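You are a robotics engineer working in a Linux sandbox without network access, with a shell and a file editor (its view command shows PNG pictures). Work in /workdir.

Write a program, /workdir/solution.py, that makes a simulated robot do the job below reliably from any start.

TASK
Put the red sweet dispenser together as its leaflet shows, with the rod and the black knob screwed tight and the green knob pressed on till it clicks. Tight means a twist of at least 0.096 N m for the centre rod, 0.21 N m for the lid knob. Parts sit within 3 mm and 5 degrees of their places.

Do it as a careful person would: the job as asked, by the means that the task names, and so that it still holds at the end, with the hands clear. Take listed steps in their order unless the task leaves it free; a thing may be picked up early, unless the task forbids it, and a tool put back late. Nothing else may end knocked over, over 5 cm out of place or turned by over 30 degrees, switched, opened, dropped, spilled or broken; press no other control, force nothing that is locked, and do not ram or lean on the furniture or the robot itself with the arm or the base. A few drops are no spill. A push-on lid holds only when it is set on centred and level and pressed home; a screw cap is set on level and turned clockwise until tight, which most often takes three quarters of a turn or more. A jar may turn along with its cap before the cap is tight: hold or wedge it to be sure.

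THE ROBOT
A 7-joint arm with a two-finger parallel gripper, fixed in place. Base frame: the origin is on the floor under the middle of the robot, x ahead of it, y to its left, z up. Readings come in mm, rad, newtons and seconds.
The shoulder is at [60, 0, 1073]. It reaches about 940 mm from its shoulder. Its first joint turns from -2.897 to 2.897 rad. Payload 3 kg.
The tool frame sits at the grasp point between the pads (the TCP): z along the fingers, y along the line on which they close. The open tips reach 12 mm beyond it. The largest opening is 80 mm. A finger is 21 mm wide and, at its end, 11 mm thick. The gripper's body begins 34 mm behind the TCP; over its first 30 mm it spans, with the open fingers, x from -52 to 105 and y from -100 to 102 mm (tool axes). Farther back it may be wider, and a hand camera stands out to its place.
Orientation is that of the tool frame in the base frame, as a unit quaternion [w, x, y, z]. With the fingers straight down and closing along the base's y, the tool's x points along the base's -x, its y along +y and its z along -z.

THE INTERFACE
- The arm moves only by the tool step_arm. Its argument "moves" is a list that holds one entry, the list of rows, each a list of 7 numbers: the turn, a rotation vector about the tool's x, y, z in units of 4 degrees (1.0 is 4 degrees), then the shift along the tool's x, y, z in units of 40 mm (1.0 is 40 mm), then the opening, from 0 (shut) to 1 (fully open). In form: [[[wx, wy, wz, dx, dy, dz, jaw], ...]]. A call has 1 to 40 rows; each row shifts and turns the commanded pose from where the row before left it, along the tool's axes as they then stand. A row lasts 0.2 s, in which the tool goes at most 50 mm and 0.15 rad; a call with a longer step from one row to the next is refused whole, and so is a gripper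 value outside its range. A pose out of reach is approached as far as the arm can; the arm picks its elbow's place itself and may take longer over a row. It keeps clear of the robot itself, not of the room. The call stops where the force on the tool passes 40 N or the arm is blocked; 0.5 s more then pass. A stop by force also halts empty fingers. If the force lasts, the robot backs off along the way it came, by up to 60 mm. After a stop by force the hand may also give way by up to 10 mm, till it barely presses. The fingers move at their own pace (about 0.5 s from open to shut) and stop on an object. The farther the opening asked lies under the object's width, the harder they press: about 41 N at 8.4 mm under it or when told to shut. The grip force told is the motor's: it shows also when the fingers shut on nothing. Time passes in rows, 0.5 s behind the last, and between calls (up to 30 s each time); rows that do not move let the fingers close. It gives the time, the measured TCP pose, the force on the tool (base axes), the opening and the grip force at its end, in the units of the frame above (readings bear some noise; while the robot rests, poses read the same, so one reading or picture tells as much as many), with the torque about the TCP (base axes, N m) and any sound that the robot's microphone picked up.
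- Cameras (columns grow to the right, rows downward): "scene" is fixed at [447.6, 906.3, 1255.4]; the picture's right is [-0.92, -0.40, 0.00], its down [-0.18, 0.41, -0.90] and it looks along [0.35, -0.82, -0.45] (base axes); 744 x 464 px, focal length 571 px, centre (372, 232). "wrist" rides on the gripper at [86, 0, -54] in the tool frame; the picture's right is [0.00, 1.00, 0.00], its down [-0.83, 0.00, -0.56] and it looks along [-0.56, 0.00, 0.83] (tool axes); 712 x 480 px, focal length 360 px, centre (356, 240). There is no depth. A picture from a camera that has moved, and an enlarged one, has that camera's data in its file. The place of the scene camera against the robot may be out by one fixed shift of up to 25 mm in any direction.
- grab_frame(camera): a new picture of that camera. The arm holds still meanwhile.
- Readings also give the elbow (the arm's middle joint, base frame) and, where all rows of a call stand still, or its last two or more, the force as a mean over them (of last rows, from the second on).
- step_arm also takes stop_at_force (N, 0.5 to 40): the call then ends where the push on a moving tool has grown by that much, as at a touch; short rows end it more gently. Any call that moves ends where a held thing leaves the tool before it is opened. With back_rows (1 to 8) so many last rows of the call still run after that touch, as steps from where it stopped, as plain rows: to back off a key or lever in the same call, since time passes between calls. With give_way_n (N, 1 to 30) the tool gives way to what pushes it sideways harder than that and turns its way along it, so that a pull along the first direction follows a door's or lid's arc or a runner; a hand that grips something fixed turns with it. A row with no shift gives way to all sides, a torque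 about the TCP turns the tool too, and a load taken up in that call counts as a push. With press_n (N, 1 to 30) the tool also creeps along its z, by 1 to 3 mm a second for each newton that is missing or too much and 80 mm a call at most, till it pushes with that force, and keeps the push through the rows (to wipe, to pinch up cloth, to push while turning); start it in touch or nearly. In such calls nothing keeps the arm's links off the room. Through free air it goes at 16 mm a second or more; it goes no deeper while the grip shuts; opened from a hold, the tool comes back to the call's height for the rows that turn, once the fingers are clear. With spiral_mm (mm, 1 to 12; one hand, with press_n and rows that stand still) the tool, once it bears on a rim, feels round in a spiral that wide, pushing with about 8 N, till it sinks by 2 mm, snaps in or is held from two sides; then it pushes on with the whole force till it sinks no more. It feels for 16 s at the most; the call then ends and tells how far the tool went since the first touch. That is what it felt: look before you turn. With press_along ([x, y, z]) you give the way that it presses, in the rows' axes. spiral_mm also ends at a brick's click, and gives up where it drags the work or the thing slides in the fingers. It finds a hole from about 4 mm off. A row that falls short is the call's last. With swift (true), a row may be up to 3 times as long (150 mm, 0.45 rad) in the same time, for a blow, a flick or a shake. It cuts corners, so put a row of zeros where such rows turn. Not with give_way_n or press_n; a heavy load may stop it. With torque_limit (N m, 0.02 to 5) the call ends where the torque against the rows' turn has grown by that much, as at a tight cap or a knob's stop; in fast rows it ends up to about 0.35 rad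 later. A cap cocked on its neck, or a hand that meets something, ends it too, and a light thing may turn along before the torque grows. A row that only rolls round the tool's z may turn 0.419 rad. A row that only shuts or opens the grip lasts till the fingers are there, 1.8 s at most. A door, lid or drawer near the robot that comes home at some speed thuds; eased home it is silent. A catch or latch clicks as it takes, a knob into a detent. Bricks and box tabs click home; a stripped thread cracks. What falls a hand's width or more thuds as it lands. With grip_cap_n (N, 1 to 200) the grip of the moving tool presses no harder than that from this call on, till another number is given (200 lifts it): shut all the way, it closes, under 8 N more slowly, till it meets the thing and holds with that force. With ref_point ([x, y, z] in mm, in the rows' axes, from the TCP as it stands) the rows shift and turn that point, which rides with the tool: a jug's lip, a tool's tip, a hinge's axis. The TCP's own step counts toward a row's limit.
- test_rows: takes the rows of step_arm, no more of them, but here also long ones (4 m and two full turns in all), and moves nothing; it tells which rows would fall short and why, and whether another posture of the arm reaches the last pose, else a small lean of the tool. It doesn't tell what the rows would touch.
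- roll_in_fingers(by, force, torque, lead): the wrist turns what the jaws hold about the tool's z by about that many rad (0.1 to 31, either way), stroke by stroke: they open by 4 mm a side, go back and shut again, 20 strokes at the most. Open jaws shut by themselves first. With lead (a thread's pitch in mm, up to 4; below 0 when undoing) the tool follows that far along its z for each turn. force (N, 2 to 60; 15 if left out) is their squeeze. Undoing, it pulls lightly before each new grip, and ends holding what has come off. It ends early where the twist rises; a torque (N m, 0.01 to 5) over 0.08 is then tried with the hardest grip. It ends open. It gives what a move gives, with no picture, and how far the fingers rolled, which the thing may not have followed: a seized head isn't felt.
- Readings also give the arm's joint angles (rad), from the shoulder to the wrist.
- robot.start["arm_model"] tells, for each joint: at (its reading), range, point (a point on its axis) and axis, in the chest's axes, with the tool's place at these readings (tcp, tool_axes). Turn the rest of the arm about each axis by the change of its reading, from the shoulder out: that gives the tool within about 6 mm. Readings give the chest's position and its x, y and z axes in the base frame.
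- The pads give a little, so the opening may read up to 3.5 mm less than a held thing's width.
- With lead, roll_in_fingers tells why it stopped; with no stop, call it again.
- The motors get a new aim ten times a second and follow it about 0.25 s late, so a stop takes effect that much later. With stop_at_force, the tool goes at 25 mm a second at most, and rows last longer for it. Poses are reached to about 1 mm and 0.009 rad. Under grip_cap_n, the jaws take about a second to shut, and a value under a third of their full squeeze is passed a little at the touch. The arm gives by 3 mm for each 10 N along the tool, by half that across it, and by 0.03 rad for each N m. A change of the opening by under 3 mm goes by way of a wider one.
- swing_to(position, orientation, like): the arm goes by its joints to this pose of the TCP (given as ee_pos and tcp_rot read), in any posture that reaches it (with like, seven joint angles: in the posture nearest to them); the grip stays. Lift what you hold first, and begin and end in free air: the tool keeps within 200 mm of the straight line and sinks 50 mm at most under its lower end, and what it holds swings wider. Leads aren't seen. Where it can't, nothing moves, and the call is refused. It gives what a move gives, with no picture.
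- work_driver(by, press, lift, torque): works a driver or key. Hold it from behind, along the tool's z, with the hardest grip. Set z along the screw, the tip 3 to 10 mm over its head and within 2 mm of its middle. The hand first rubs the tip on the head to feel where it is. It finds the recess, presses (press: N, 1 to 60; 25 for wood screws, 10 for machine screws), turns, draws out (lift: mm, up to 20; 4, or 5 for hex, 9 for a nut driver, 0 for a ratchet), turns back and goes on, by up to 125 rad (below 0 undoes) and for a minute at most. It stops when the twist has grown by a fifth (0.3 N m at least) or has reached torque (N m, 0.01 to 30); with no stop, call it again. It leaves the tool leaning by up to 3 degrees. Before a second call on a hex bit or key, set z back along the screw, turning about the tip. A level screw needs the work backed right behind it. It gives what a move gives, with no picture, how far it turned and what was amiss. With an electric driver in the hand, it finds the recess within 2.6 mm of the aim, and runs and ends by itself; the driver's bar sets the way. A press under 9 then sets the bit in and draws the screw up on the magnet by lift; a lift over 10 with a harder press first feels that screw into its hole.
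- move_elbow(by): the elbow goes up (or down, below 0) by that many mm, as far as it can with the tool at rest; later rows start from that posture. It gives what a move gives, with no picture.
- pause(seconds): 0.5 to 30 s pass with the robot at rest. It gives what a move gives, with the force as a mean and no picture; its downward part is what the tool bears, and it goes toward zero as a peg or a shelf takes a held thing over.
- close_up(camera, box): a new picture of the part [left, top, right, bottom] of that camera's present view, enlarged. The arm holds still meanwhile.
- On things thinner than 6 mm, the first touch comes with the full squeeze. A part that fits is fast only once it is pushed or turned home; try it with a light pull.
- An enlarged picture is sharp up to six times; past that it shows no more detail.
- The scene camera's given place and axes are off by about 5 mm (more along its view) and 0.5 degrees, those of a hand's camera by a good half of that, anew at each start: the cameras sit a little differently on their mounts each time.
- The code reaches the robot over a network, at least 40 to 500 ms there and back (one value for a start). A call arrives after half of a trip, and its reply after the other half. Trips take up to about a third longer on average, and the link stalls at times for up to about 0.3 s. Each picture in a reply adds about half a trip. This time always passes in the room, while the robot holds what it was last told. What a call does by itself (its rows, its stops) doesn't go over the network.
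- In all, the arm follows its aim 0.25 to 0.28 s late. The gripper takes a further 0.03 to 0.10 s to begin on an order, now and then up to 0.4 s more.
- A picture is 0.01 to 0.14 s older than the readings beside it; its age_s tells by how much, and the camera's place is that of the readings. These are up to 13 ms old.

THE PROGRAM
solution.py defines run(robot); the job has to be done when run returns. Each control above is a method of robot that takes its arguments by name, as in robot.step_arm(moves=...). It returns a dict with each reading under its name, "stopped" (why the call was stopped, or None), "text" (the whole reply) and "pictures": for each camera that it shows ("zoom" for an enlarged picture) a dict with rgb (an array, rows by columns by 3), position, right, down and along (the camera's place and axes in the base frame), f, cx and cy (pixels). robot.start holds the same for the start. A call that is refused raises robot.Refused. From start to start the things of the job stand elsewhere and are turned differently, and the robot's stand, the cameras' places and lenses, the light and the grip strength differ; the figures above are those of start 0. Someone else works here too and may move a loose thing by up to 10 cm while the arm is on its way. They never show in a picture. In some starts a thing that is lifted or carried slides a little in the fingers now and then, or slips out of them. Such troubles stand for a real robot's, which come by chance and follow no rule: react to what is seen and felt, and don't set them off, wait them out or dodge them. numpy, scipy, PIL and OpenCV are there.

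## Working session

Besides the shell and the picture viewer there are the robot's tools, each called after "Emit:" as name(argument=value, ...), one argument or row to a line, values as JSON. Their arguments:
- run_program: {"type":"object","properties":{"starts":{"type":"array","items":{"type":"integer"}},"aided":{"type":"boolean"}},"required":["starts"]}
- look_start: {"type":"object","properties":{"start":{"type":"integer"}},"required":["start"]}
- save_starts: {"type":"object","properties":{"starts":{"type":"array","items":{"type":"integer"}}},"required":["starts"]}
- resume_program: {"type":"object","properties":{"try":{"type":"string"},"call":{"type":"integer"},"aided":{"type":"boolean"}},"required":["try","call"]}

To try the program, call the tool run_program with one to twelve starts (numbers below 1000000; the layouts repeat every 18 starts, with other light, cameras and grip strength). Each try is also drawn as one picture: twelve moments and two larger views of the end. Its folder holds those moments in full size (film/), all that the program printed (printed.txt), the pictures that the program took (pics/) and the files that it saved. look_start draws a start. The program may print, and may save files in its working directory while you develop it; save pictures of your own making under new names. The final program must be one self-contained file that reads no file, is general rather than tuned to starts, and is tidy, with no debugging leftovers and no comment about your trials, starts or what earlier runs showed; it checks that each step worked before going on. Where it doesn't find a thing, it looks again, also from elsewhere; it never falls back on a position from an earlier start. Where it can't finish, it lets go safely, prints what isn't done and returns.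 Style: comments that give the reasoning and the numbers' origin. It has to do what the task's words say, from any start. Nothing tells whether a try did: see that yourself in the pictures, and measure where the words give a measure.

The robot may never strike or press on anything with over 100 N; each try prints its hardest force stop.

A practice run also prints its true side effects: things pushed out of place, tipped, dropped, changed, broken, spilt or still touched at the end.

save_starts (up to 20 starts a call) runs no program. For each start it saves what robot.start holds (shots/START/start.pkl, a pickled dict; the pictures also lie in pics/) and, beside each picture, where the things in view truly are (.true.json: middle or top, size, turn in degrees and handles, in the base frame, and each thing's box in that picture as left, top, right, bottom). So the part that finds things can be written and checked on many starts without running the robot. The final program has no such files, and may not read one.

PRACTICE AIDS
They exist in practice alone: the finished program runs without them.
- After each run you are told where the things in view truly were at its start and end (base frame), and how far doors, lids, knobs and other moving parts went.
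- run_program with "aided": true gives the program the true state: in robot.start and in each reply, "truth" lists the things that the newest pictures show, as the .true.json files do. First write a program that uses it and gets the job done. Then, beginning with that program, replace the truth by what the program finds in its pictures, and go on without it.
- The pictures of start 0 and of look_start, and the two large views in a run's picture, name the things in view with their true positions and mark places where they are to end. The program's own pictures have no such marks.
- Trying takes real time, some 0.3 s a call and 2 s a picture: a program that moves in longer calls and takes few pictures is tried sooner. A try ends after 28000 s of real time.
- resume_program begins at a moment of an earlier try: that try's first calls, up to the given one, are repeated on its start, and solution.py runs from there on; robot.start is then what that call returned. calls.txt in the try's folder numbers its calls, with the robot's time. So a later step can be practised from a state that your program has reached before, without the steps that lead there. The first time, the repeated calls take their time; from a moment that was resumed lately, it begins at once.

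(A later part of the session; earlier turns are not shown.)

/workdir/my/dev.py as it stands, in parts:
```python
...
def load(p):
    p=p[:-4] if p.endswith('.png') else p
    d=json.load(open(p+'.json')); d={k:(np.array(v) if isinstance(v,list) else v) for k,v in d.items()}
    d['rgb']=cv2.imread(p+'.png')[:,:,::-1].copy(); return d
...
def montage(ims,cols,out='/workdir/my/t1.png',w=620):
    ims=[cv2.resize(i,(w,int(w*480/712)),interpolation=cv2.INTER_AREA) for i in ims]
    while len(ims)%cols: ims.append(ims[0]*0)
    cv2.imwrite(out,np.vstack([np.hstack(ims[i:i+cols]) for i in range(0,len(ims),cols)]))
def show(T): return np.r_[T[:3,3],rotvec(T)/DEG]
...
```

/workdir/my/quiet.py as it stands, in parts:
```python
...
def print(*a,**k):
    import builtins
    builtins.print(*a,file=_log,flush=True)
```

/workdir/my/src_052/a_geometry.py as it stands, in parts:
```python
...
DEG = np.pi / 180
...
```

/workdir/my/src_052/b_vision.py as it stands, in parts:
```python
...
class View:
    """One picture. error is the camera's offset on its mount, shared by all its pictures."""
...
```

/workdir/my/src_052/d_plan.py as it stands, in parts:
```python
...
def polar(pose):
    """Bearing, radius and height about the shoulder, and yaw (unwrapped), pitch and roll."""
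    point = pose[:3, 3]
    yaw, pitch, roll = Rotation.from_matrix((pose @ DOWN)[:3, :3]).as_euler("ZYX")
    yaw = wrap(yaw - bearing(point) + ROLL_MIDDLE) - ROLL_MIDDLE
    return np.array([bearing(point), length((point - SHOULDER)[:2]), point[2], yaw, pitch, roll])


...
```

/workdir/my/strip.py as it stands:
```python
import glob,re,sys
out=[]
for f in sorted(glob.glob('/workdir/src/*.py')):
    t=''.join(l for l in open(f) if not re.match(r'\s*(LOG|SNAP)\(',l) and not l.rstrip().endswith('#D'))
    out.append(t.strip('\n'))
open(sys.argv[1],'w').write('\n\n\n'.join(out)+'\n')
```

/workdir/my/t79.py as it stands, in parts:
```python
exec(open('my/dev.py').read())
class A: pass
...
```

Emit:
run_program(
  starts=[149,152,153],
  aided=true,
)

```text
start 149: the program ran to its end; ended at 377 s after 178 calls; force stops 0; side effects: none; picture: runs/055_start149/film.png
truly, at the start (base frame, mm): drive gear middle [427.0, 326.0, 750.0], turned 57.0 degrees; portion wheel middle [35.0, 653.0, 753.0], turned 54.0 degrees; guard plate middle [142.0, 560.0, 747.0], turned -54.0 degrees; dispenser drum middle [139.0, 799.0, 795.0], turned 167.0 degrees; dispenser lid middle [256.0, 687.0, 752.0], turned -55.0 degrees; catch cup middle [545.0, 299.0, 757.0], turned -21.0 degrees; centre rod middle [585.0, 407.0, 816.0], turned -53.0 degrees; lid knob middle [516.0, 375.0, 750.0], turned -68.0 degrees; turning knob middle [544.0, 199.0, 752.0], turned -123.0 degrees; dispenser base middle [327.0, 513.0, 795.0], turned -45.0 degrees; peg board middle [551.0, 454.0, 754.0], turned -53.0 degrees
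truly, at the end (base frame, mm): drive gear middle [427.0, 326.0, 750.0], turned 57.0 degrees; portion wheel middle [35.0, 653.0, 753.0], turned 54.0 degrees; guard plate middle [142.0, 560.0, 747.0], turned -54.0 degrees; dispenser drum middle [235.0, 875.0, 795.0], turned 158.0 degrees; dispenser lid middle [256.0, 687.0, 752.0], turned -55.0 degrees; catch cup middle [545.0, 299.0, 757.0], turned -21.0 degrees; centre rod middle [585.0, 407.0, 816.0], turned -53.0 degrees; lid knob middle [516.0, 375.0, 750.0], turned -68.0 degrees; turning knob middle [544.0, 199.0, 752.0], turned -123.0 degrees; dispenser base middle [327.0, 513.0, 795.0], turned -45.0 degrees
Setback with the drum: was lying.
Setback with the drum: was lying.

start 152: the program ran to its end; ended at 381 s after 181 calls; force stops 0; side effects: none; picture: runs/055_start152/film.png
truly, at the start (base frame, mm): drive gear middle [429.0, 242.0, 750.0], turned 55.0 degrees; portion wheel middle [114.0, 646.0, 753.0], turned 58.0 degrees; guard plate middle [198.0, 495.0, 747.0], turned 170.0 degrees; dispenser drum middle [260.0, 767.0, 795.0], turned -161.0 degrees; dispenser lid middle [306.0, 604.0, 752.0], turned -45.0 degrees; catch cup middle [489.0, 159.0, 757.0], turned -65.0 degrees; centre rod middle [593.0, 253.0, 816.0], turned -45.0 degrees; lid knob middle [620.0, 360.0, 750.0], turned 9.0 degrees; turning knob middle [701.0, 336.0, 752.0], turned 45.0 degrees; dispenser base middle [363.0, 407.0, 795.0], turned -45.0 degrees
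truly, at the end (base frame, mm): drive gear middle [429.0, 242.0, 750.0], turned 55.0 degrees; portion wheel middle [114.0, 646.0, 753.0], turned 58.0 degrees; guard plate middle [198.0, 495.0, 747.0], turned 170.0 degrees; dispenser drum middle [299.0, 799.0, 795.0], turned -168.0 degrees; dispenser lid middle [306.0, 604.0, 752.0], turned -45.0 degrees; catch cup middle [489.0, 159.0, 757.0], turned -65.0 degrees; centre rod middle [593.0, 253.0, 816.0], turned -45.0 degrees; lid knob middle [620.0, 360.0, 750.0], turned 9.0 degrees; turning knob middle [701.0, 336.0, 752.0], turned 45.0 degrees; dispenser base middle [363.0, 407.0, 795.0], turned -45.0 degrees; peg board middle [552.0, 294.0, 754.0], turned -45.0 degrees
Setback with the drum: it isn't where it was.
Setback with the drum: was lying.
Setback with the drum: was lying.

start 153: the program ran to its end; ended at 381 s after 171 calls; force stops 0; side effects: none; picture: runs/055_start153/film.png
truly, at the start (base frame, mm): drive gear middle [535.0, -133.0, 750.0], turned 11.0 degrees; portion wheel middle [463.0, 399.0, 753.0], turned -38.0 degrees; guard plate middle [452.0, 246.0, 747.0], turned -82.0 degrees; dispenser drum middle [762.0, 428.0, 795.0], turned 81.0 degrees; dispenser lid middle [656.0, 283.0, 752.0], turned -93.0 degrees; catch cup middle [433.0, -96.0, 757.0], turned -123.0 degrees; centre rod middle [633.0, -213.0, 816.0], turned -90.0 degrees; lid knob middle [552.0, -231.0, 750.0], turned 24.0 degrees; turning knob middle [706.0, -166.0, 752.0], turned 64.0 degrees; peg board middle [633.0, -155.0, 754.0], turned -90.0 degrees; dispenser base middle [544.0, 81.0, 795.0], turned -90.0 degrees; dispenser leaflet middle [851.0, 94.0, 873.0], turned -89.0 degrees
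truly, at the end (base frame, mm): drive gear middle [535.0, -133.0, 750.0], turned 11.0 degrees; portion wheel middle [463.0, 399.0, 753.0], turned -38.0 degrees; guard plate middle [452.0, 246.0, 747.0], turned -82.0 degrees; dispenser drum middle [789.0, 415.0, 795.0], turned 68.0 degrees; dispenser lid middle [656.0, 283.0, 752.0], turned -93.0 degrees; catch cup middle [433.0, -96.0, 757.0], turned -123.0 degrees; centre rod middle [633.0, -213.0, 816.0], turned -90.0 degrees; lid knob middle [552.0, -231.0, 750.0], turned 24.0 degrees; turning knob middle [706.0, -166.0, 752.0], turned 64.0 degrees; dispenser base middle [544.0, 81.0, 795.0], turned -90.0 degrees; peg board middle [633.0, -155.0, 754.0], turned -90.0 degrees
Setback with the drum: was lying.
Setback with the drum: was lying.
```

```bash
cd /workdir; for s in 149 152 153; do echo == $s; sed -n '/^gripped/,$p' runs/055_start$s/log.txt | grep -v "joints differ\|  site\|centred\|lowered\|likeliest\|sway" | cut -c1-170 | head -44; done
```

```text
== 149
gripped 3.8 23.3 [0.01 0.02 0.08] [ 0.63 -1.26 -0.58 -0.   -0.1  -0.01]
  in hand [0.64 0.66 0.83] [-1.   0.8  0.4  0.4 -0.1 -0.2] true[ 0.2 -0.8 -0.1] SLID
STAGE drop [ 25.7  290.11   0.  ]
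inspect drum 0.17 0.73 [ 58.89 247.06  54.  ] 90 true[ 0.5 -0.5  0.3] tilt 90
STAGE at [22.0, 288.0, 54.0] 90
grip drum best_parking 1.1 [ 87.61 727.28 793.73  89.84  55.     0.  ]
grip drum best_parking 1.9 [ 79.68 827.42 827.41 -53.89  29.5   47.61]
last look 0.72 [ 0.    0.56 -0.  ] true[ 1.2 -0.1  0.3] tilt 90
gripped 3.9 23.6 [ 0.23 -0.03  1.62] [ 1.03 -0.71 -0.16  0.33 -0.08  0.06]
  in hand [0.64 0.71 0.7 ] [-0.5  1.2  0.9  0.4 -0.  -0.3] true[ 1.6  0.3 -0.1] tilt 90 SLID
  in hand [0.56 0.6  0.6  0.58 0.58 0.6 ] [-0. -0. -0.  0. -0.  0.] true[ 0.8 -0.1  0.1] tilt 90 
  in hand [0.53 0.55 0.54 0.6  0.6  0.55] [-0. -0. -0.  0. -0.  0.] true[ 0.  -0.6 -0.5] 
  set down [151.39 298.69  -0.13  -0.12   0.03  44.94] [-0.3 -0.1  0.4]
SETBACK drum was lying 80.1 [113.15 332.9  161.95] 221.8
inspect drum 0.81 0.79 [151.06 299.11   0.  ] 0 true[ 0.2 -1.   0.3]
STAGE at [151.0, 299.0, 55.0] 0
STAGE done 227.3
inspect drum 0.83 0.8 [150.72 298.63   0.  ] 0 true[ 0.1 -0.4  0.3]
last look 0.79 [-0.12  0.26  0.  ] true[ 0.3 -0.3  0.3]
gripped 4.2 23.3 [0.4  0.4  0.13] [1.29 0.9  0.81 0.08 0.15 0.19]
  in hand [0.65 0.71 0.76] [ 0.  0. -0.  0.  0.  0.] true[-1.1  0.3  0.2] 
STAGE drop [130.23 316.14   0.  ]
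inspect drum 0.37 0.74 [ 84.86 345.28  54.  ] 90 true[ 0.7 -1.7  0.3] tilt 90
STAGE at [133.0, 318.0, 54.0] 90
grip drum best_parking inf False
grip drum best_parking 1.0 [ 82.56 817.83 793.73 113.13  60.    -0.  ]
last look 0.65 [ 0.   -1.31  0.  ] true[1.5 0.2 0.3] tilt 90
gripped 3.6 22.8 [-0.42 -0.24  0.4 ] [ 1.22 -0.9   0.35  0.12 -0.27  0.17]
  in hand [0.57 0.64 0.7 ] [-1.2  0.3  1.   0.3  0.3 -0.2] true[1.4 0.9 0.3] tilt 90 SLID
  in hand [0.59 0.6  0.57 0.61 0.61 0.57] [-0.  0. -0.  0.  0. -0.] true[1.3 0.4 0.6] tilt 90 
  in hand [0.35 0.41 0.52 0.48 0.4  0.44] [ 0.4  2.1  1.8  0.6  0.4 -0.3] true[ 0.6 -1.  -1.2] tilt 1 SLID
  set down [ 152.03  299.19   -0.26    0.14   -0.15 -134.96] [0.2 0.8 0.8]
SETBACK drum was lying 80.1 [113.94 331.33 163.64] 364.6
inspect drum 0.84 0.81 [152.02 298.08   0.  ] 0 true[ 0.8 -1.   0.3]
STAGE at [152.0, 298.0, 55.0] 0
STAGE done 369.2
== 152
gripped 3.7 38.6 [ 0.05 -0.1   0.37] [ 0.07 -0.52 -0.33 -0.06 -0.01  0.04]
  in hand [0.55 0.67 0.71] [ 0.1  1.2 -0.1  0.4 -0.4 -0.2] true[-1.2 -0.9  0.6] SLID
STAGE drop [ 95.79 285.88   0.  ]
inspect drum 0.2 0.73 [138.73 252.32  54.  ] 90 true[ 0.7 -0.7  0.2] tilt 90
STAGE at [96.0, 287.0, 54.0] 90
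grip drum best_parking 0.78 [ 79.22 679.99 811.7  142.9   58.39  40.74]
grip drum best_parking inf False
last look 0.64 [0.   0.42 0.  ] true[ 1.2 -0.2  0.2] tilt 90
gripped 3.3 37.5 [0.09 0.19 1.69] [ 0.5   0.21 -0.49  0.14  0.09  0.39]
  in hand [0.5  0.51 0.5 ] [-0.  0. -0.  0.  0.  0.] true[-0.3  0.8  0.2] tilt 90 
  in hand [0.5  0.53 0.48 0.52 0.52 0.43] [-0.  0. -0.  0.  0.  0.] true[-0.   0.8  0.7] tilt 90 
  in hand [0.52 0.66 0.66 0.66 0.66 0.41] [-0.8  1.1  1.5  1.   0.2 -0.4] true[ 0.2 -0.1 -0.6] tilt 1 SLID
  set down [193.59 297.94  -0.52  -0.05  -0.27  14.79] [-0.4 -0.4 -0.4]
SETBACK drum was lying 80.2 [162.04 338.56 161.4 ] 223.6
inspect drum 0.82 0.8 [193.42 298.39   0.  ] 0 true[-0.1 -0.6  0.2]
STAGE at [193.0, 298.0, 55.0] 0
STAGE done 227.8
inspect drum 0.81 0.81 [193.34 298.33   0.  ] 0 true[-0.  -0.5  0.2]
last look 0.74 [-0.08 -0.    0.  ] true[-0.  -0.4  0.2]
gripped 3.3 38.2 [0.13 0.04 0.34] [-0.36 -0.23 -0.18 -0.23 -0.01  0.06]
  in hand [0.57 0.62 0.72] [-2.   1.   1.6  0.3 -0.3 -0.2] true[ 0.9 -0.2 -0.8] SLID
STAGE drop [116.52 287.79   0.  ]
inspect drum 0.11 0.73 [ 88.38 334.95  54.  ] 90 true[ 0.2 -1.   0.2] tilt 90
STAGE at [119.0, 289.0, 54.0] 90
grip drum best_parking inf False
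grip drum best_parking 0.92 [ 79.75 712.34 802.88 105.29  58.53  19.43]
last look 0.6 [ 0.   -0.57 -0.  ] true[ 1.4 -0.8  0.2] tilt 90
gripped 3.6 38.0 [ 0.24 -0.16  1.64] [ 0.6  -0.2  -0.48  0.08  0.24  0.25]
  in hand [0.59 0.6  0.56] [-0.  0. -0.  0.  0.  0.] true[-0.1  0.8  0.6] tilt 90 
  in hand [0.47 0.53 0.53 0.54 0.54 0.53] [-0.  0. -0.  0.  0.  0.] true[-0.7  0.3  0.6] tilt 90 
  in hand [0.51 0.52 0.52 0.52 0.52 0.62] [-0.  0. -0.  0.  0.  0.] true[-1.2 -1.  -0.4] tilt 1 
  set down [ 192.94  298.36    0.72    0.08   -0.06 -164.83] [0.1 0.7 1.1]
SETBACK drum was lying 80.2 [169.92 345.18 162.64] 354.4
inspect drum 0.85 0.83 [193.86 298.65  -0.98] 0 true[-0.2 -1.2  1.2]
STAGE at [194.0, 299.0, 54.0] 0
STAGE done 363.1
== 153
gripped 3.7 24.3 [ 0.04 -0.08 -0.12] [-0.12 -1.48  0.01 -0.16 -0.19  0.32]
  in hand [0.65 0.65 0.74] [ 0. -0.  0.  0.  0.  0.] true[-2.4  0.7  1.7] 
STAGE drop [ 72.24 318.85   0.  ]
inspect drum 0.08 0.68 [ 30.71 354.27  54.  ] 90 true[-0.8  1.1 -0.5] tilt 90
STAGE at [72.0, 318.0, 54.0] 90
grip drum best_parking inf False
grip drum best_parking 0.54 [ 38.95 670.92 812.44 151.34  65.19  54.58]
last look 0.63 [ 0.   -0.09  0.  ] true[ 1.  -0.1 -0.5] tilt 90
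gripped 3.4 24.0 [ 0.02 -0.15  0.79] [ 0.24 -1.05  0.75  0.17  0.04  0.19]
  in hand [0.5  0.54 0.56] [-0. -0.  0.  0.  0.  0.] true[0.2 0.4 1.4] tilt 90 
  in hand [0.58 0.61 0.61 0.58 0.58 0.61] [-0. -0.  0.  0.  0.  0.] true[-0.7 -0.4  0.9] tilt 90 
  in hand [0.54 0.61 0.66 0.66 0.66 0.66] [-0.3  1.1  0.7  0.1 -0.2 -0. ] true[-1.1  0.4  0.9] SLID
  set down [ 204.18  310.45   -0.11    0.16   -0.15 -149.9 ] [-0.2 -1.2  0.8]
SETBACK drum was lying 79.4 [166.01 342.52 159.59] 218.4
inspect drum 0.81 0.77 [206.02 309.15   0.  ] 0 true[ 0.1  1.2 -0.5]
STAGE at [206.0, 309.0, 55.0] 0
STAGE done 224.1
inspect drum 0.78 0.78 [205.9  309.19   0.  ] 0 true[ 0.2  1.1 -0.5]
last look 0.75 [-0.06 -0.3   0.  ] true[ 0.3  0.8 -0.5]
gripped 3.7 24.0 [ 0.26 -0.08  1.07] [-0.16 -0.04  0.24 -0.04  0.08  0.39]
  in hand [0.64 0.57 0.74] [-0. -0.  0.  0.  0.  0.] true[-2.4  0.5  2. ] 
STAGE drop [137.02 284.97   0.  ]
inspect drum 0.13 0.71 [167.32 240.52  54.  ] 90 true[ 1.   0.5 -0.5] tilt 90
STAGE at [133.0, 284.0, 54.0] 90
grip drum best_parking 0.51 [ 34.43 705.83 803.61 126.75  72.04  34.27]
grip drum best_parking inf False
last look 0.56 [ 0.    0.14 -0.  ] true[ 1.3  0.5 -0.5] tilt 90
gripped 3.5 24.2 [-0.39  0.07  0.7 ] [-0.3  -0.41 -0.9  -0.02  0.07  0.01]
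  in hand [0.52 0.45 0.57] [ 0. -0.  0.  0.  0.  0.] true[-0.5  0.3  0.3] tilt 90 
  in hand [0.54 0.53 0.61 0.66 0.66 0.61] [-2.3  0.4  1.2  0.3  0.3 -0.1] true[ 0.8 -0.4  0.1] tilt 90 SLID
  in hand [0.57 0.64 0.68 0.63 0.63 0.68] [ 0.5  1.2 -0.8 -0.2 -0.1  0.1] true[-0.4 -0.7  1.3] tilt 1 SLID
  set down [204.12 309.75   0.36   0.05   0.03  30.41] [-0.2  0.1  0.9]
SETBACK drum was lying 79.8 [170.38 346.76 161.28] 367.4
inspect drum 0.81 0.78 [204.8  309.71   0.  ] 0 true[ 0.3  1.6 -0.5]
STAGE at [205.0, 310.0, 55.0] 0
STAGE done 373.1
```

```bash
cd /workdir; cat > my/t82.py <<'E'
exec(open('my/dev.py').read())
ims=[]
for d,names in (('052_start148',['266_wrist','272_zoom','277_wrist','282_zoom']),('052_start150',['297_zoom','302_zoom','310_wrist','315_zoom'])):
    for n in names:
        p=load(f'runs/{d}/pics/{n}.png'); v=View(p,np.zeros(6)); print(d,n,show(v.tool)[:3],polar(v.tool)[3:]/DEG)
        im=(255*(p['rgb'][:,:,::-1]/255)**.7).astype(np.uint8).copy(); cv2.putText(im,d[-3:]+' '+n,(8,28),0,0.9,(0,255,255),2); ims.append(im)
montage(ims,4,w=400)
E
python3 my/t82.py; grep -n "met" runs/0[3-5]*/log.txt | grep -v SETBACK | cut -c1-170 | head -20
```

```text
052_start148 266_wrist [543.29  46.73 909.23] [ 0.02 11.95 -0.15]
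052_start148 272_zoom [538.11  46.19 805.8 ] [24.46 -0.   -0.04]
052_start148 277_wrist [516.59  27.93 905.85] [37.15  0.23  0.12]
052_start148 282_zoom [538.2   45.91 805.96] [54.67 -0.1  -0.12]
052_start150 297_zoom [389.86 655.11 912.  ] [69.8  12.05 -0.15]
052_start150 302_zoom [371.82 651.12 814.23] [202.49 -15.55   8.67]
052_start150 310_wrist [439.17 600.06 898.81] [ 75.22 -15.29  -0.13]
052_start150 315_zoom [403.57 635.73 817.7 ] [-14.62  18.74   1.29]
runs/032_start92/log.txt:27:  met [  6.45  -0.5  -26.9    0.01  -0.02   0.09] [0.3 0.6 0.2]
runs/032_start92/log.txt:33:  met [ 1.29 -0.11 -2.87  0.03  0.2   0.08] [0.7 0.1 0.8]
runs/032_start92/log.txt:52:  met [ 11.76   0.89 -26.43  -0.21   0.02  -0.38] [-1.4 -0.7  0.8]
runs/032_start92/log.txt:58:  met [ -6.14   0.24 -29.11   0.02  -0.14   0.1 ] [ 0.4 -0.5  0. ]
runs/032_start92/log.txt:66:  met [ 23.28  -0.41 -17.6   -0.19  -0.02  -0.1 ] [ 0.4 -0.4  0.9]
runs/032_start92/log.txt:76:  met [-21.97  -0.85 -20.79   0.2   -0.03  -0.03] [ 0.  -1.1  1.3]
runs/032_start92/log.txt:83:  met [13.17  0.71 -4.39 -0.13 -0.01 -0.15] [-0.4 -1.1  1.1]
runs/032_start92/log.txt:89:  met [ 24.79  -1.72 -18.02  -0.21  -0.05  -0.09] [-0.6 -0.3  1. ]
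runs/032_start94/log.txt:241:  met [ -2.6    0.31 -14.47   0.05  -0.23   0.2 ] [ 0.  -0.2  0.4]
runs/032_start94/log.txt:247:  met [  3.12   1.02 -13.66   0.09   0.02  -0.02] [-0.9  0.5  2.1]
runs/032_start94/log.txt:253:  met [ -1.41   0.64 -13.94   0.     0.09  -0.05] [-1.7 -1.6  3.2]
runs/032_start94/log.txt:259:  met [  1.18  -0.23 -13.53   0.16   0.12  -0.11] [ 0.1  0.6 -0.7]
runs/032_start94/log.txt:266:  met [  1.46  -0.15 -13.09   0.19  -0.18   0.27] [-0.6 -0.8  1.5]
runs/032_start94/log.txt:272:  met [ -3.56   0.32 -13.26  -0.1    0.09   0.09] [ 0.8 -0.6  0.4]
runs/032_start94/log.txt:278:  met [  5.19  -0.92 -12.09   0.     0.21   0.12] [-2.8 -1.3  3.7]
runs/032_start94/log.txt:285:  met [  2.61  -0.17 -14.4    0.07  -0.01  -0.07] [0.  0.5 0.7]
runs/032_start95/log.txt:33:  met [ 4.04  0.17 -2.8   0.03 -0.1   0.01] [-0.5  0.3  0.3]
runs/032_start95/log.txt:303:  met [ 13.61   0.45 -10.94  -0.17   0.26   0.05] [-0.5 -0.6  0.5]
runs/032_start95/log.txt:310:  met [ 12.91  -0.33 -10.43  -0.06  -0.17  -0.19] [-0.6  0.7 -0.2]
runs/032_start98/log.txt:33:  met [  8.79   1.51 -46.42   0.02  -0.    -0.15] [0.8 0.1 1.1]
```

View /workdir/my/t1.png

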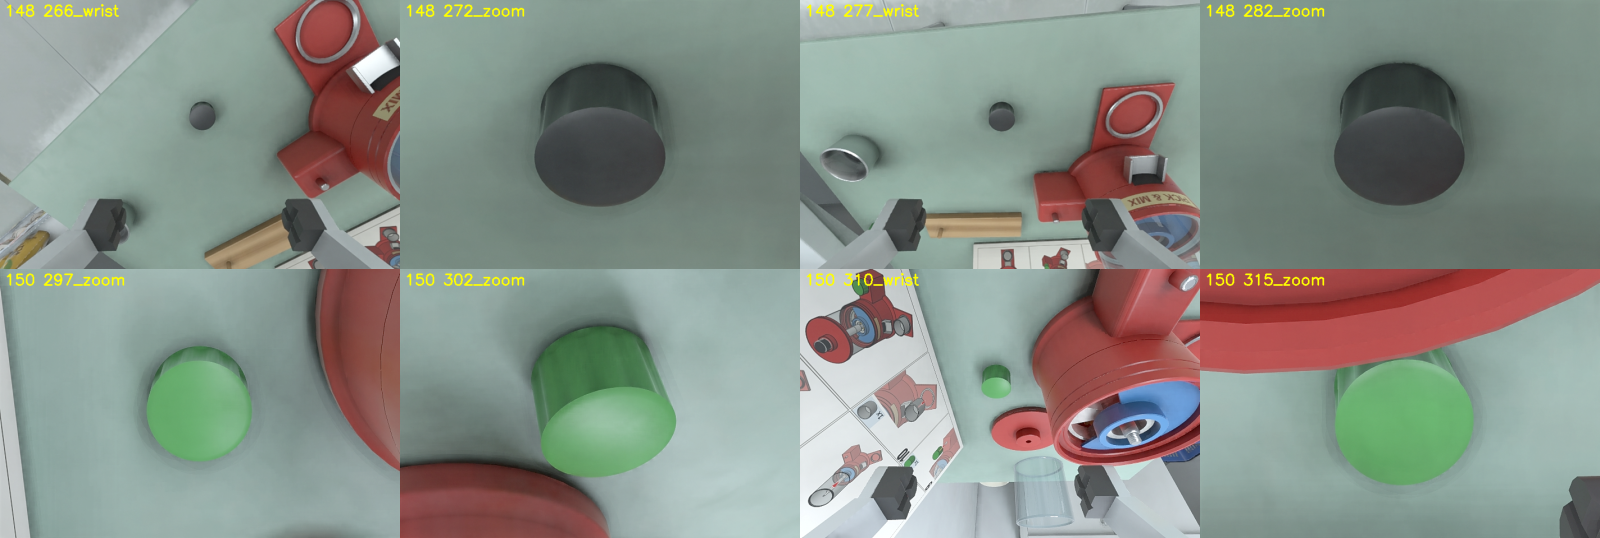

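```bash
cd /workdir; rm -rf my/src_056; cp -r src my/src_056; python3 my/strip.py my/final_056.py; awk 'length>100' my/final_056.py; grep -n "LOG\|SNAP\|TRUE\|truth\|open(" my/final_056.py; python3 my/astdiff.py my/final_052.py my/final_056.py | head -2; diff my/final_052.py my/final_056.py; cp my/final_056.py solution.py; python3 -c "import solution"; rm -f log.txt snaps.pkl
```

```text
['Scene.inspect', 'raised', 'Job.awkwardness', 'Job.choose_grip', 'Job.cramped_grip', 'Job.choose_drag', 'Job.take_hold', 'Job.release', 'Job.move_aside', 'way_off', 'most_lean']
unused ['(UPPER_ARM, FOREARM, WRIST_OFFSET, HAND_LENGTH)', 'run']
1474c1474,1477
<         if score > part.sure:
---
>         # The dispenser's rim can pass for one end of the drum, which is half of its edges.
>         by_rim = shape is DRUM and length((carry(pose, shape.middle) - self.site[:3, 3])[:2]) < 60
>         found = score > part.sure + 0.17 * by_rim
>         if found:
1476c1479
<         if score > part.sure:
---
>         if found:
1480c1483
<         return score > part.sure
---
>         return found
1510,1511c1513,1519
< def raised(tools, by):
<     """Tool poses moved upward, but square to the closing line so that the fingers pass the part."""
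---
> def way_off(part, pose):
>     """The fingers leave a part upward; the one inside the drum can leave only by its open end."""
>     return pose[:3, 2] if part.shape is DRUM else UP
> 
> 
> def raised(tools, by, way=UP):
>     """Tool poses moved this way, but square to the closing line, so the fingers pass the part."""
1514c1522
<     tools[..., :3, 3] += by * unit(UP - closing * closing[..., 2:])
---
>     tools[..., :3, 3] += by * unit(way - closing * dot(closing, way))
1517a1526,1530
> def most_lean(part, usual):
>     """Leaning by over 50 degrees on the drum's wall, the palm would meet its rim."""
>     return min(usual, 50.1 * DEG) if part.shape is DRUM else usual
> 
> 
1528c1541
<     def awkwardness(self, poses, opening, obstacles, rises, least=0.5):
---
>     def awkwardness(self, poses, opening, obstacles, rises, least=0.5, way=UP):
1543c1556
<             above = raised(poses[live], rise)
---
>             above = raised(poses[live], rise, way)
1637c1650
<         best = (np.inf, None)
---
>         best, limit = (np.inf, None), most_lean(part, tilt(pose) + (11 if screwing else 61) * DEG)
1640c1653
<             if leaning > best[0] or abs(lean) > tilt(pose) + (11 if screwing else 61) * DEG:
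---
>             if leaning > best[0] or abs(lean) > limit:
1644c1657,1658
<                 tools, part.width + 2 * FINGER_ROOM, self.things(part.shape), (0, 20, HOVER))
---
>                 tools, part.width + 2 * FINGER_ROOM, self.things(part.shape), (0, 20, HOVER),
>                 way=way_off(part, pose))
1661c1675
<         limits = np.array([np.inf, 45 * DEG + np.arcsin(length(pose[:2, 2]).clip(max=1)),
---
>         limits = np.array([np.inf, most_lean(part, 135 * DEG - abs(tilt(pose) - 90 * DEG)),
1674c1688
<             way_down = [raised(tool, rise) for rise in (0, 20, HOVER)]
---
>             way_down = [raised(tool, rise, way_off(part, pose)) for rise in (0, 20, HOVER)]
1698c1712
<         if 45 * DEG < tilt(pose) < 135 * DEG:
---
>         if 45 * DEG < tilt(pose) < 135 * DEG and shape is not DRUM:     # that would roll away
1759c1773
<         grip = inverse(self.places[shape]) @ tool
---
>         grip, way = inverse(self.places[shape]) @ tool, way_off(part, self.places[shape])
1761c1775
<         self.go(raised(tool, HOVER))
---
>         self.go(raised(tool, HOVER, way))
1764c1778
<         arm.follow([raised(pose @ grip, 25), pose @ grip], 4, stop_at_force=5)
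---
>         arm.follow([raised(pose @ grip, 25, way), pose @ grip], 4, stop_at_force=5)
1816c1830
<         """Opens just enough for the narrow well, and draws the hand up."""
---
>         """Opens just enough for the narrow well, and draws the hand off."""
1822c1836,1837
<         arm.follow([raised(arm.aim, HOVER)], 5, stop_at_force=8)
---
>         way = way_off(part, self.places.get(part.shape, self.site))
>         arm.follow([raised(arm.aim, HOVER, way)], 5, stop_at_force=8)
2090a2106,2110
>         if part.shape is DRUM and tilt(pose) > 1:       # either end may become its top
>             other = self.choose_grip(part, flipped(DRUM, pose), self.best_parking)
>             if other[0] < cost:
>                 cost, tool = other
>                 pose = self.places[DRUM] = flipped(DRUM, pose)
```

Emit:
run_program(
  starts=[158,159,160,161,162,163,164,165,166,167,168,169],
  aided=false,
)

```text
start 158: the program ran to its end; ended at 894 s after 329 calls; force stops 0; side effects: none; picture: runs/056_start158/film.png
truly, at the start (base frame, mm): drive gear middle [600.0, -141.0, 750.0], turned 33.0 degrees; portion wheel middle [571.0, 358.0, 753.0], turned -177.0 degrees; guard plate middle [609.0, 202.0, 747.0], turned 60.0 degrees; dispenser drum middle [808.0, 353.0, 795.0], turned 101.0 degrees; dispenser lid middle [763.0, 200.0, 752.0], turned -86.0 degrees; catch cup middle [649.0, -246.0, 757.0], turned -103.0 degrees; centre rod middle [743.0, -288.0, 816.0], turned -85.0 degrees; lid knob middle [793.0, 77.0, 750.0], turned 47.0 degrees; turning knob middle [824.0, -230.0, 752.0], turned 71.0 degrees; dispenser base middle [644.0, 31.0, 795.0], turned -90.0 degrees
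truly, at the end (base frame, mm): portion wheel middle [683.0, 55.0, 824.0], turned 163.0 degrees; guard plate middle [671.0, 55.0, 835.0], turned -91.0 degrees; dispenser drum middle [683.0, 56.0, 891.0], turned 41.0 degrees; dispenser lid middle [684.0, 55.0, 952.0], turned -106.0 degrees; catch cup middle [573.0, 56.0, 765.0], turned -73.0 degrees; centre rod middle [683.0, 55.0, 908.0], turned 28.0 degrees; lid knob middle [683.0, 55.0, 974.0], turned -160.0 degrees; turning knob middle [683.0, -39.0, 812.0], turned -180.0 degrees; dispenser base middle [644.0, 31.0, 795.0], turned -90.0 degrees
The dispenser is put together.

start 159: the program ran to its end; ended at 1164 s after 338 calls; force stops 0; side effects: none; picture: runs/056_start159/film.png
truly, at the start (base frame, mm): drive gear middle [405.0, 225.0, 750.0], turned 107.0 degrees; portion wheel middle [-15.0, 694.0, 753.0], turned -39.0 degrees; guard plate middle [118.0, 607.0, 747.0], turned 112.0 degrees; dispenser drum middle [88.0, 808.0, 795.0], turned 154.0 degrees; dispenser lid middle [206.0, 715.0, 752.0], turned -51.0 degrees; catch cup middle [290.0, 303.0, 757.0], turned 57.0 degrees; centre rod middle [533.0, 369.0, 816.0], turned -59.0 degrees; lid knob middle [555.0, 336.0, 756.0], turned -45.0 degrees; turning knob middle [465.0, 495.0, 764.0], turned 148.0 degrees; peg board middle [503.0, 419.0, 754.0], turned -59.0 degrees; dispenser base middle [257.0, 513.0, 795.0], turned -45.0 degrees; dispenser leaflet middle [436.0, 753.0, 873.0], turned -42.0 degrees
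truly, at the end (base frame, mm): drive gear middle [267.0, 557.0, 816.0], turned 141.0 degrees; portion wheel middle [266.0, 557.0, 824.0], turned -53.0 degrees; guard plate middle [258.0, 548.0, 835.0], turned -45.0 degrees; dispenser drum middle [267.0, 557.0, 891.0], turned 120.0 degrees; dispenser lid middle [267.0, 557.0, 952.0], turned -155.0 degrees; catch cup middle [290.0, 303.0, 757.0], turned 57.0 degrees; centre rod middle [267.0, 557.0, 908.0], turned 69.0 degrees; lid knob middle [553.0, 336.0, 756.0], turned -44.0 degrees; turning knob middle [465.0, 494.0, 764.0], turned 148.0 degrees; dispenser base middle [257.0, 513.0, 795.0], turned -45.0 degrees; peg board middle [503.0, 418.0, 754.0], turned -59.0 degrees
Setback with the black knob: there is no free way.
Setback with the black knob: there is no free way.
Setback with the black knob: there is no free way.
Setback with the black knob: there is no free way.
Setback with the black knob: there is no free way.
Setback with the black knob: there is no free way.
Setback with the black knob: there is no free way.
Setback with the black knob: there is no free way.
Setback with the black knob: there is no free way.
Setback with the black knob: there is no free way.
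Not done: black knob, green knob, cup (10 setbacks with the black knob).

start 160: the program ran to its end; ended at 949 s after 358 calls; force stops 0; side effects: none; picture: runs/056_start160/film.png
truly, at the start (base frame, mm): drive gear middle [438.0, 429.0, 750.0], turned -28.0 degrees; portion wheel middle [-27.0, 757.0, 753.0], turned -70.0 degrees; guard plate middle [149.0, 630.0, 747.0], turned -159.0 degrees; dispenser drum middle [122.0, 817.0, 795.0], turned -34.0 degrees; dispenser lid middle [251.0, 750.0, 752.0], turned -45.0 degrees; catch cup middle [484.0, 336.0, 757.0], turned -28.0 degrees; centre rod middle [578.0, 459.0, 816.0], turned -45.0 degrees; lid knob middle [564.0, 412.0, 756.0], turned 58.0 degrees; turning knob middle [301.0, 329.0, 752.0], turned -63.0 degrees; peg board middle [537.0, 500.0, 754.0], turned -45.0 degrees; dispenser base middle [292.0, 548.0, 795.0], turned -45.0 degrees
truly, at the end (base frame, mm): portion wheel middle [302.0, 593.0, 824.0], turned -65.0 degrees; guard plate middle [294.0, 584.0, 835.0], turned -45.0 degrees; dispenser drum middle [303.0, 592.0, 891.0], turned -77.0 degrees; dispenser lid middle [303.0, 592.0, 952.0], turned -140.0 degrees; catch cup middle [225.0, 515.0, 765.0], turned -13.0 degrees; centre rod middle [302.0, 593.0, 908.0], turned 78.0 degrees; lid knob middle [302.0, 593.0, 974.0], turned -54.0 degrees; turning knob middle [369.0, 527.0, 812.0], turned -78.0 degrees; dispenser base middle [292.0, 548.0, 795.0], turned -45.0 degrees
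Setback with the gear: it isn't where it was.
Setback with the black knob: it can't be gripped as its seat needs.
The dispenser is put together.

start 161: the program ran to its end; ended at 784 s after 322 calls; force stops 0; side effects: none; picture: runs/056_start161/film.png
truly, at the start (base frame, mm): drive gear middle [213.0, -408.0, 750.0], turned 102.0 degrees; portion wheel middle [713.0, 46.0, 753.0], turned 48.0 degrees; guard plate middle [624.0, -27.0, 747.0], turned -63.0 degrees; dispenser drum middle [807.0, -95.0, 795.0], turned 63.0 degrees; dispenser lid middle [715.0, -215.0, 752.0], turned -135.0 degrees; catch cup middle [417.0, -512.0, 757.0], turned 67.0 degrees; centre rod middle [284.0, -513.0, 816.0], turned -125.0 degrees; lid knob middle [396.0, -181.0, 750.0], turned -26.0 degrees; turning knob middle [345.0, -582.0, 752.0], turned 56.0 degrees; peg board middle [317.0, -466.0, 754.0], turned -125.0 degrees; dispenser base middle [513.0, -256.0, 795.0], turned -135.0 degrees
truly, at the end (base frame, mm): drive gear middle [558.0, -267.0, 816.0], turned 148.0 degrees; portion wheel middle [557.0, -267.0, 824.0], turned 33.0 degrees; guard plate middle [549.0, -258.0, 835.0], turned -135.0 degrees; dispenser drum middle [558.0, -267.0, 891.0], turned 40.0 degrees; dispenser lid middle [557.0, -267.0, 952.0], turned -133.0 degrees; catch cup middle [480.0, -190.0, 765.0], turned 102.0 degrees; centre rod middle [557.0, -267.0, 908.0], turned 63.0 degrees; lid knob middle [557.0, -267.0, 974.0], turned 131.0 degrees; turning knob middle [491.0, -333.0, 812.0], turned -126.0 degrees; dispenser base middle [513.0, -256.0, 795.0], turned -135.0 degrees; peg board middle [318.0, -466.0, 754.0], turned -125.0 degrees
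Setback with the lid: it isn't where it was.
The dispenser is put together.

start 162: the program ran to its end; ended at 1050 s after 415 calls; force stops 0; side effects: none; picture: runs/056_start162/film.png
truly, at the start (base frame, mm): drive gear middle [660.0, -276.0, 750.0], turned -153.0 degrees; portion wheel middle [608.0, 404.0, 753.0], turned -157.0 degrees; guard plate middle [628.0, 247.0, 747.0], turned -129.0 degrees; dispenser drum middle [860.0, 402.0, 795.0], turned -66.0 degrees; dispenser lid middle [808.0, 253.0, 752.0], turned -90.0 degrees; catch cup middle [638.0, -147.0, 757.0], turned -160.0 degrees; centre rod middle [846.0, -200.0, 816.0], turned -83.0 degrees; lid knob middle [853.0, 14.0, 750.0], turned -159.0 degrees; turning knob middle [718.0, -184.0, 752.0], turned -17.0 degrees; dispenser base middle [694.0, 81.0, 795.0], turned -90.0 degrees
truly, at the end (base frame, mm): portion wheel middle [733.0, 106.0, 824.0], turned 173.0 degrees; guard plate middle [721.0, 105.0, 835.0], turned -90.0 degrees; dispenser drum middle [734.0, 106.0, 891.0], turned -103.0 degrees; dispenser lid middle [733.0, 105.0, 952.0], turned 166.0 degrees; catch cup middle [623.0, 105.0, 765.0], turned -143.0 degrees; centre rod middle [733.0, 105.0, 908.0], turned 33.0 degrees; lid knob middle [733.0, 105.0, 974.0], turned -21.0 degrees; turning knob middle [733.0, 11.0, 812.0], turned -59.0 degrees; dispenser base middle [694.0, 81.0, 795.0], turned -90.0 degrees
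Setback with the cup: it slipped out of the fingers.
Setback with the cup: stopped in row 6: the held thing left the tool; the commanded pose is now the measured one.
The dispenser is put together.

start 163: the program ran to its end; ended at 844 s after 337 calls; force stops 0; side effects: none; picture: runs/056_start163/film.png
truly, at the start (base frame, mm): drive gear middle [592.0, -215.0, 750.0], turned 85.0 degrees; portion wheel middle [565.0, 394.0, 753.0], turned -167.0 degrees; guard plate middle [489.0, 240.0, 747.0], turned 118.0 degrees; dispenser drum middle [834.0, 360.0, 795.0], turned -113.0 degrees; dispenser lid middle [653.0, 223.0, 752.0], turned -124.0 degrees; catch cup middle [474.0, -155.0, 757.0], turned 50.0 degrees; centre rod middle [712.0, -238.0, 816.0], turned -77.0 degrees; lid knob middle [706.0, -330.0, 750.0], turned 166.0 degrees; turning knob middle [646.0, -322.0, 752.0], turned -113.0 degrees
truly, at the end (base frame, mm): drive gear middle [633.0, 55.0, 816.0], turned 117.0 degrees; portion wheel middle [633.0, 55.0, 824.0], turned 163.0 degrees; guard plate middle [621.0, 54.0, 835.0], turned -90.0 degrees; dispenser drum middle [633.0, 55.0, 891.0], turned -163.0 degrees; dispenser lid middle [634.0, 55.0, 952.0], turned -64.0 degrees; catch cup middle [523.0, 54.0, 765.0], turned 70.0 degrees; centre rod middle [633.0, 55.0, 908.0], turned 41.0 degrees; lid knob middle [633.0, 55.0, 974.0], turned -10.0 degrees; turning knob middle [633.0, -39.0, 812.0], turned 67.0 degrees; dispenser base middle [594.0, 31.0, 795.0], turned -90.0 degrees
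Setback with the black knob: it can't be gripped as its seat needs.
The dispenser is put together.

start 164: the program ran to its end; ended at 850 s after 362 calls; force stops 0; side effects: none; picture: runs/056_start164/film.png
truly, at the start (base frame, mm): drive gear middle [484.0, 304.0, 750.0], turned -84.0 degrees; portion wheel middle [133.0, 743.0, 753.0], turned -146.0 degrees; guard plate middle [174.0, 586.0, 747.0], turned -124.0 degrees; dispenser drum middle [243.0, 834.0, 795.0], turned 122.0 degrees; dispenser lid middle [312.0, 690.0, 752.0], turned -37.0 degrees; catch cup middle [589.0, 243.0, 757.0], turned -117.0 degrees; centre rod middle [660.0, 298.0, 816.0], turned -46.0 degrees; lid knob middle [665.0, 399.0, 750.0], turned 4.0 degrees; turning knob middle [562.0, 489.0, 752.0], turned -146.0 degrees; dispenser base middle [363.0, 477.0, 795.0], turned -45.0 degrees
truly, at the end (base frame, mm): portion wheel middle [373.0, 522.0, 824.0], turned -151.0 degrees; guard plate middle [365.0, 514.0, 835.0], turned -45.0 degrees; dispenser drum middle [373.0, 521.0, 891.0], turned 67.0 degrees; dispenser lid middle [373.0, 521.0, 952.0], turned -62.0 degrees; catch cup middle [295.0, 444.0, 765.0], turned -32.0 degrees; centre rod middle [373.0, 522.0, 908.0], turned 38.0 degrees; lid knob middle [373.0, 522.0, 974.0], turned 180.0 degrees; turning knob middle [440.0, 456.0, 812.0], turned 149.0 degrees; dispenser base middle [363.0, 477.0, 795.0], turned -45.0 degrees
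Setback with the green knob: it can't be gripped as its seat needs.
The dispenser is put together.

start 165: the program ran to its end; ended at 1423 s after 526 calls; force stops 0; side effects: none; picture: runs/056_start165/film.png
truly, at the start (base frame, mm): drive gear middle [314.0, -445.0, 750.0], turned 68.0 degrees; portion wheel middle [625.0, -34.0, 753.0], turned 7.0 degrees; guard plate middle [540.0, -131.0, 747.0], turned 138.0 degrees; dispenser drum middle [834.0, -241.0, 795.0], turned -126.0 degrees; dispenser lid middle [641.0, -220.0, 752.0], turned -46.0 degrees; catch cup middle [217.0, -507.0, 757.0], turned 70.0 degrees; centre rod middle [396.0, -644.0, 816.0], turned -134.0 degrees; lid knob middle [304.0, -576.0, 750.0], turned -160.0 degrees; turning knob middle [325.0, -704.0, 752.0], turned -88.0 degrees; dispenser base middle [477.0, -363.0, 795.0], turned -135.0 degrees; peg board middle [436.0, -602.0, 754.0], turned -134.0 degrees; dispenser leaflet middle [707.0, -549.0, 873.0], turned -136.0 degrees
truly, at the end (base frame, mm): drive gear middle [522.0, -374.0, 816.0], turned 74.0 degrees; portion wheel middle [522.0, -374.0, 824.0], turned -22.0 degrees; guard plate middle [514.0, -365.0, 835.0], turned -135.0 degrees; dispenser drum middle [522.0, -374.0, 891.0], turned -170.0 degrees; dispenser lid middle [522.0, -374.0, 952.0], turned -60.0 degrees; catch cup middle [445.0, -297.0, 765.0], turned 124.0 degrees; centre rod middle [522.0, -373.0, 908.0], turned -11.0 degrees; lid knob middle [522.0, -373.0, 974.0], turned 26.0 degrees; turning knob middle [455.0, -440.0, 812.0], turned 38.0 degrees; dispenser base middle [477.0, -363.0, 795.0], turned -135.0 degrees
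Setback with the green knob: the held thing left the tool; the commanded pose is now the measured one.
Setback with the green knob: the fingers didn't shut on it.
Setback with the green knob: the fingers didn't shut on it.
Setback with the green knob: the fingers didn't shut on it.
Setback with the green knob: the fingers didn't shut on it.
Setback with the green knob: it can't be gripped as its seat needs.
Setback with the green knob: it can't be gripped as its seat needs.
The dispenser is put together.

start 166: the program ran to its end; ended at 864 s after 354 calls; force stops 0; side effects: none; picture: runs/056_start166/film.png
truly, at the start (base frame, mm): drive gear middle [626.0, 84.0, 750.0], turned 20.0 degrees; portion wheel middle [280.0, 399.0, 753.0], turned 20.0 degrees; guard plate middle [387.0, 285.0, 747.0], turned -132.0 degrees; dispenser drum middle [374.0, 528.0, 795.0], turned -85.0 degrees; dispenser lid middle [477.0, 399.0, 752.0], turned 137.0 degrees; catch cup middle [705.0, -64.0, 757.0], turned -91.0 degrees; centre rod middle [781.0, 114.0, 816.0], turned -48.0 degrees; lid knob middle [537.0, 47.0, 750.0], turned 122.0 degrees; turning knob middle [867.0, 31.0, 752.0], turned -17.0 degrees; dispenser base middle [504.0, 194.0, 795.0], turned -45.0 degrees
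truly, at the end (base frame, mm): drive gear middle [516.0, 240.0, 816.0], turned -51.0 degrees; portion wheel middle [515.0, 240.0, 824.0], turned -16.0 degrees; guard plate middle [506.0, 232.0, 835.0], turned -48.0 degrees; dispenser drum middle [516.0, 240.0, 891.0], turned -108.0 degrees; dispenser lid middle [516.0, 240.0, 952.0], turned 113.0 degrees; catch cup middle [438.0, 165.0, 765.0], turned -23.0 degrees; centre rod middle [515.0, 240.0, 908.0], turned 62.0 degrees; lid knob middle [515.0, 240.0, 974.0], turned -116.0 degrees; turning knob middle [581.0, 173.0, 812.0], turned 147.0 degrees; dispenser base middle [504.0, 195.0, 795.0], turned -46.0 degrees; dispenser leaflet middle [715.0, 411.0, 873.0], turned -45.0 degrees
Setback with the lid: it isn't where it was.
Setback with the black knob: the fingers met something.
The dispenser is put together.

start 167: the program ran to its end; ended at 805 s after 326 calls; force stops 0; side effects: none; picture: runs/056_start167/film.png
truly, at the start (base frame, mm): drive gear middle [427.0, 326.0, 750.0], turned 57.0 degrees; portion wheel middle [35.0, 653.0, 753.0], turned 54.0 degrees; guard plate middle [142.0, 560.0, 747.0], turned -54.0 degrees; dispenser drum middle [139.0, 799.0, 795.0], turned 167.0 degrees; dispenser lid middle [256.0, 687.0, 752.0], turned -55.0 degrees; catch cup middle [545.0, 299.0, 757.0], turned -21.0 degrees; centre rod middle [585.0, 407.0, 816.0], turned -53.0 degrees; lid knob middle [516.0, 375.0, 750.0], turned -68.0 degrees; turning knob middle [544.0, 199.0, 752.0], turned -123.0 degrees; dispenser base middle [327.0, 513.0, 795.0], turned -45.0 degrees; peg board middle [551.0, 454.0, 754.0], turned -53.0 degrees
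truly, at the end (base frame, mm): portion wheel middle [339.0, 557.0, 824.0], turned 29.0 degrees; guard plate middle [330.0, 548.0, 835.0], turned -45.0 degrees; dispenser drum middle [338.0, 557.0, 891.0], turned 132.0 degrees; dispenser lid middle [338.0, 557.0, 952.0], turned -70.0 degrees; catch cup middle [262.0, 480.0, 765.0], turned 64.0 degrees; centre rod middle [338.0, 557.0, 908.0], turned 64.0 degrees; lid knob middle [338.0, 557.0, 974.0], turned 102.0 degrees; turning knob middle [404.0, 491.0, 812.0], turned -11.0 degrees; dispenser base middle [327.0, 513.0, 795.0], turned -45.0 degrees
Setback with the gear: it isn't where it was.
The dispenser is put together.

start 168: the program ran to its end; ended at 954 s after 379 calls; force stops 0; side effects: none; picture: runs/056_start168/film.png
truly, at the start (base frame, mm): drive gear middle [387.0, 346.0, 750.0], turned -163.0 degrees; portion wheel middle [42.0, 650.0, 753.0], turned -45.0 degrees; guard plate middle [149.0, 567.0, 747.0], turned -56.0 degrees; dispenser drum middle [144.0, 789.0, 795.0], turned 120.0 degrees; dispenser lid middle [278.0, 704.0, 752.0], turned -45.0 degrees; catch cup middle [495.0, 262.0, 757.0], turned 48.0 degrees; centre rod middle [649.0, 358.0, 816.0], turned -42.0 degrees; lid knob middle [698.0, 383.0, 750.0], turned -84.0 degrees; turning knob middle [394.0, 651.0, 752.0], turned -109.0 degrees; peg board middle [606.0, 397.0, 754.0], turned -42.0 degrees; dispenser base middle [327.0, 513.0, 795.0], turned -45.0 degrees
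truly, at the end (base frame, mm): portion wheel middle [339.0, 558.0, 824.0], turned -70.0 degrees; guard plate middle [331.0, 549.0, 835.0], turned -45.0 degrees; dispenser drum middle [338.0, 557.0, 891.0], turned 95.0 degrees; dispenser lid middle [338.0, 558.0, 952.0], turned -129.0 degrees; catch cup middle [260.0, 479.0, 765.0], turned 83.0 degrees; centre rod middle [338.0, 557.0, 908.0], turned 50.0 degrees; lid knob middle [338.0, 557.0, 974.0], turned 76.0 degrees; turning knob middle [405.0, 491.0, 812.0], turned 5.0 degrees; dispenser base middle [328.0, 513.0, 795.0], turned -45.0 degrees
Setback with the black knob: it can't be gripped as its seat needs.
The dispenser is put together.

start 169: the program ran to its end; ended at 903 s after 319 calls; force stops 0; side effects: none; picture: runs/056_start169/film.png
truly, at the start (base frame, mm): drive gear middle [494.0, 283.0, 750.0], turned 69.0 degrees; portion wheel middle [105.0, 698.0, 753.0], turned 88.0 degrees; guard plate middle [197.0, 577.0, 747.0], turned 11.0 degrees; dispenser drum middle [262.0, 853.0, 795.0], turned -32.0 degrees; dispenser lid middle [348.0, 723.0, 752.0], turned -34.0 degrees; catch cup middle [575.0, 194.0, 757.0], turned -133.0 degrees; centre rod middle [676.0, 357.0, 816.0], turned -44.0 degrees; lid knob middle [567.0, 352.0, 750.0], turned 28.0 degrees; turning knob middle [750.0, 416.0, 752.0], turned -125.0 degrees
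truly, at the end (base frame, mm): portion wheel middle [409.0, 557.0, 824.0], turned 53.0 degrees; guard plate middle [401.0, 549.0, 835.0], turned -44.0 degrees; dispenser drum middle [410.0, 558.0, 891.0], turned -74.0 degrees; dispenser lid middle [410.0, 558.0, 952.0], turned -129.0 degrees; catch cup middle [332.0, 479.0, 765.0], turned -49.0 degrees; centre rod middle [409.0, 557.0, 908.0], turned 78.0 degrees; lid knob middle [409.0, 557.0, 974.0], turned -147.0 degrees; turning knob middle [476.0, 491.0, 812.0], turned 40.0 degrees; dispenser base middle [398.0, 513.0, 795.0], turned -45.0 degrees
Setback with the cup: it isn't where it was.
The dispenser is put together.
```

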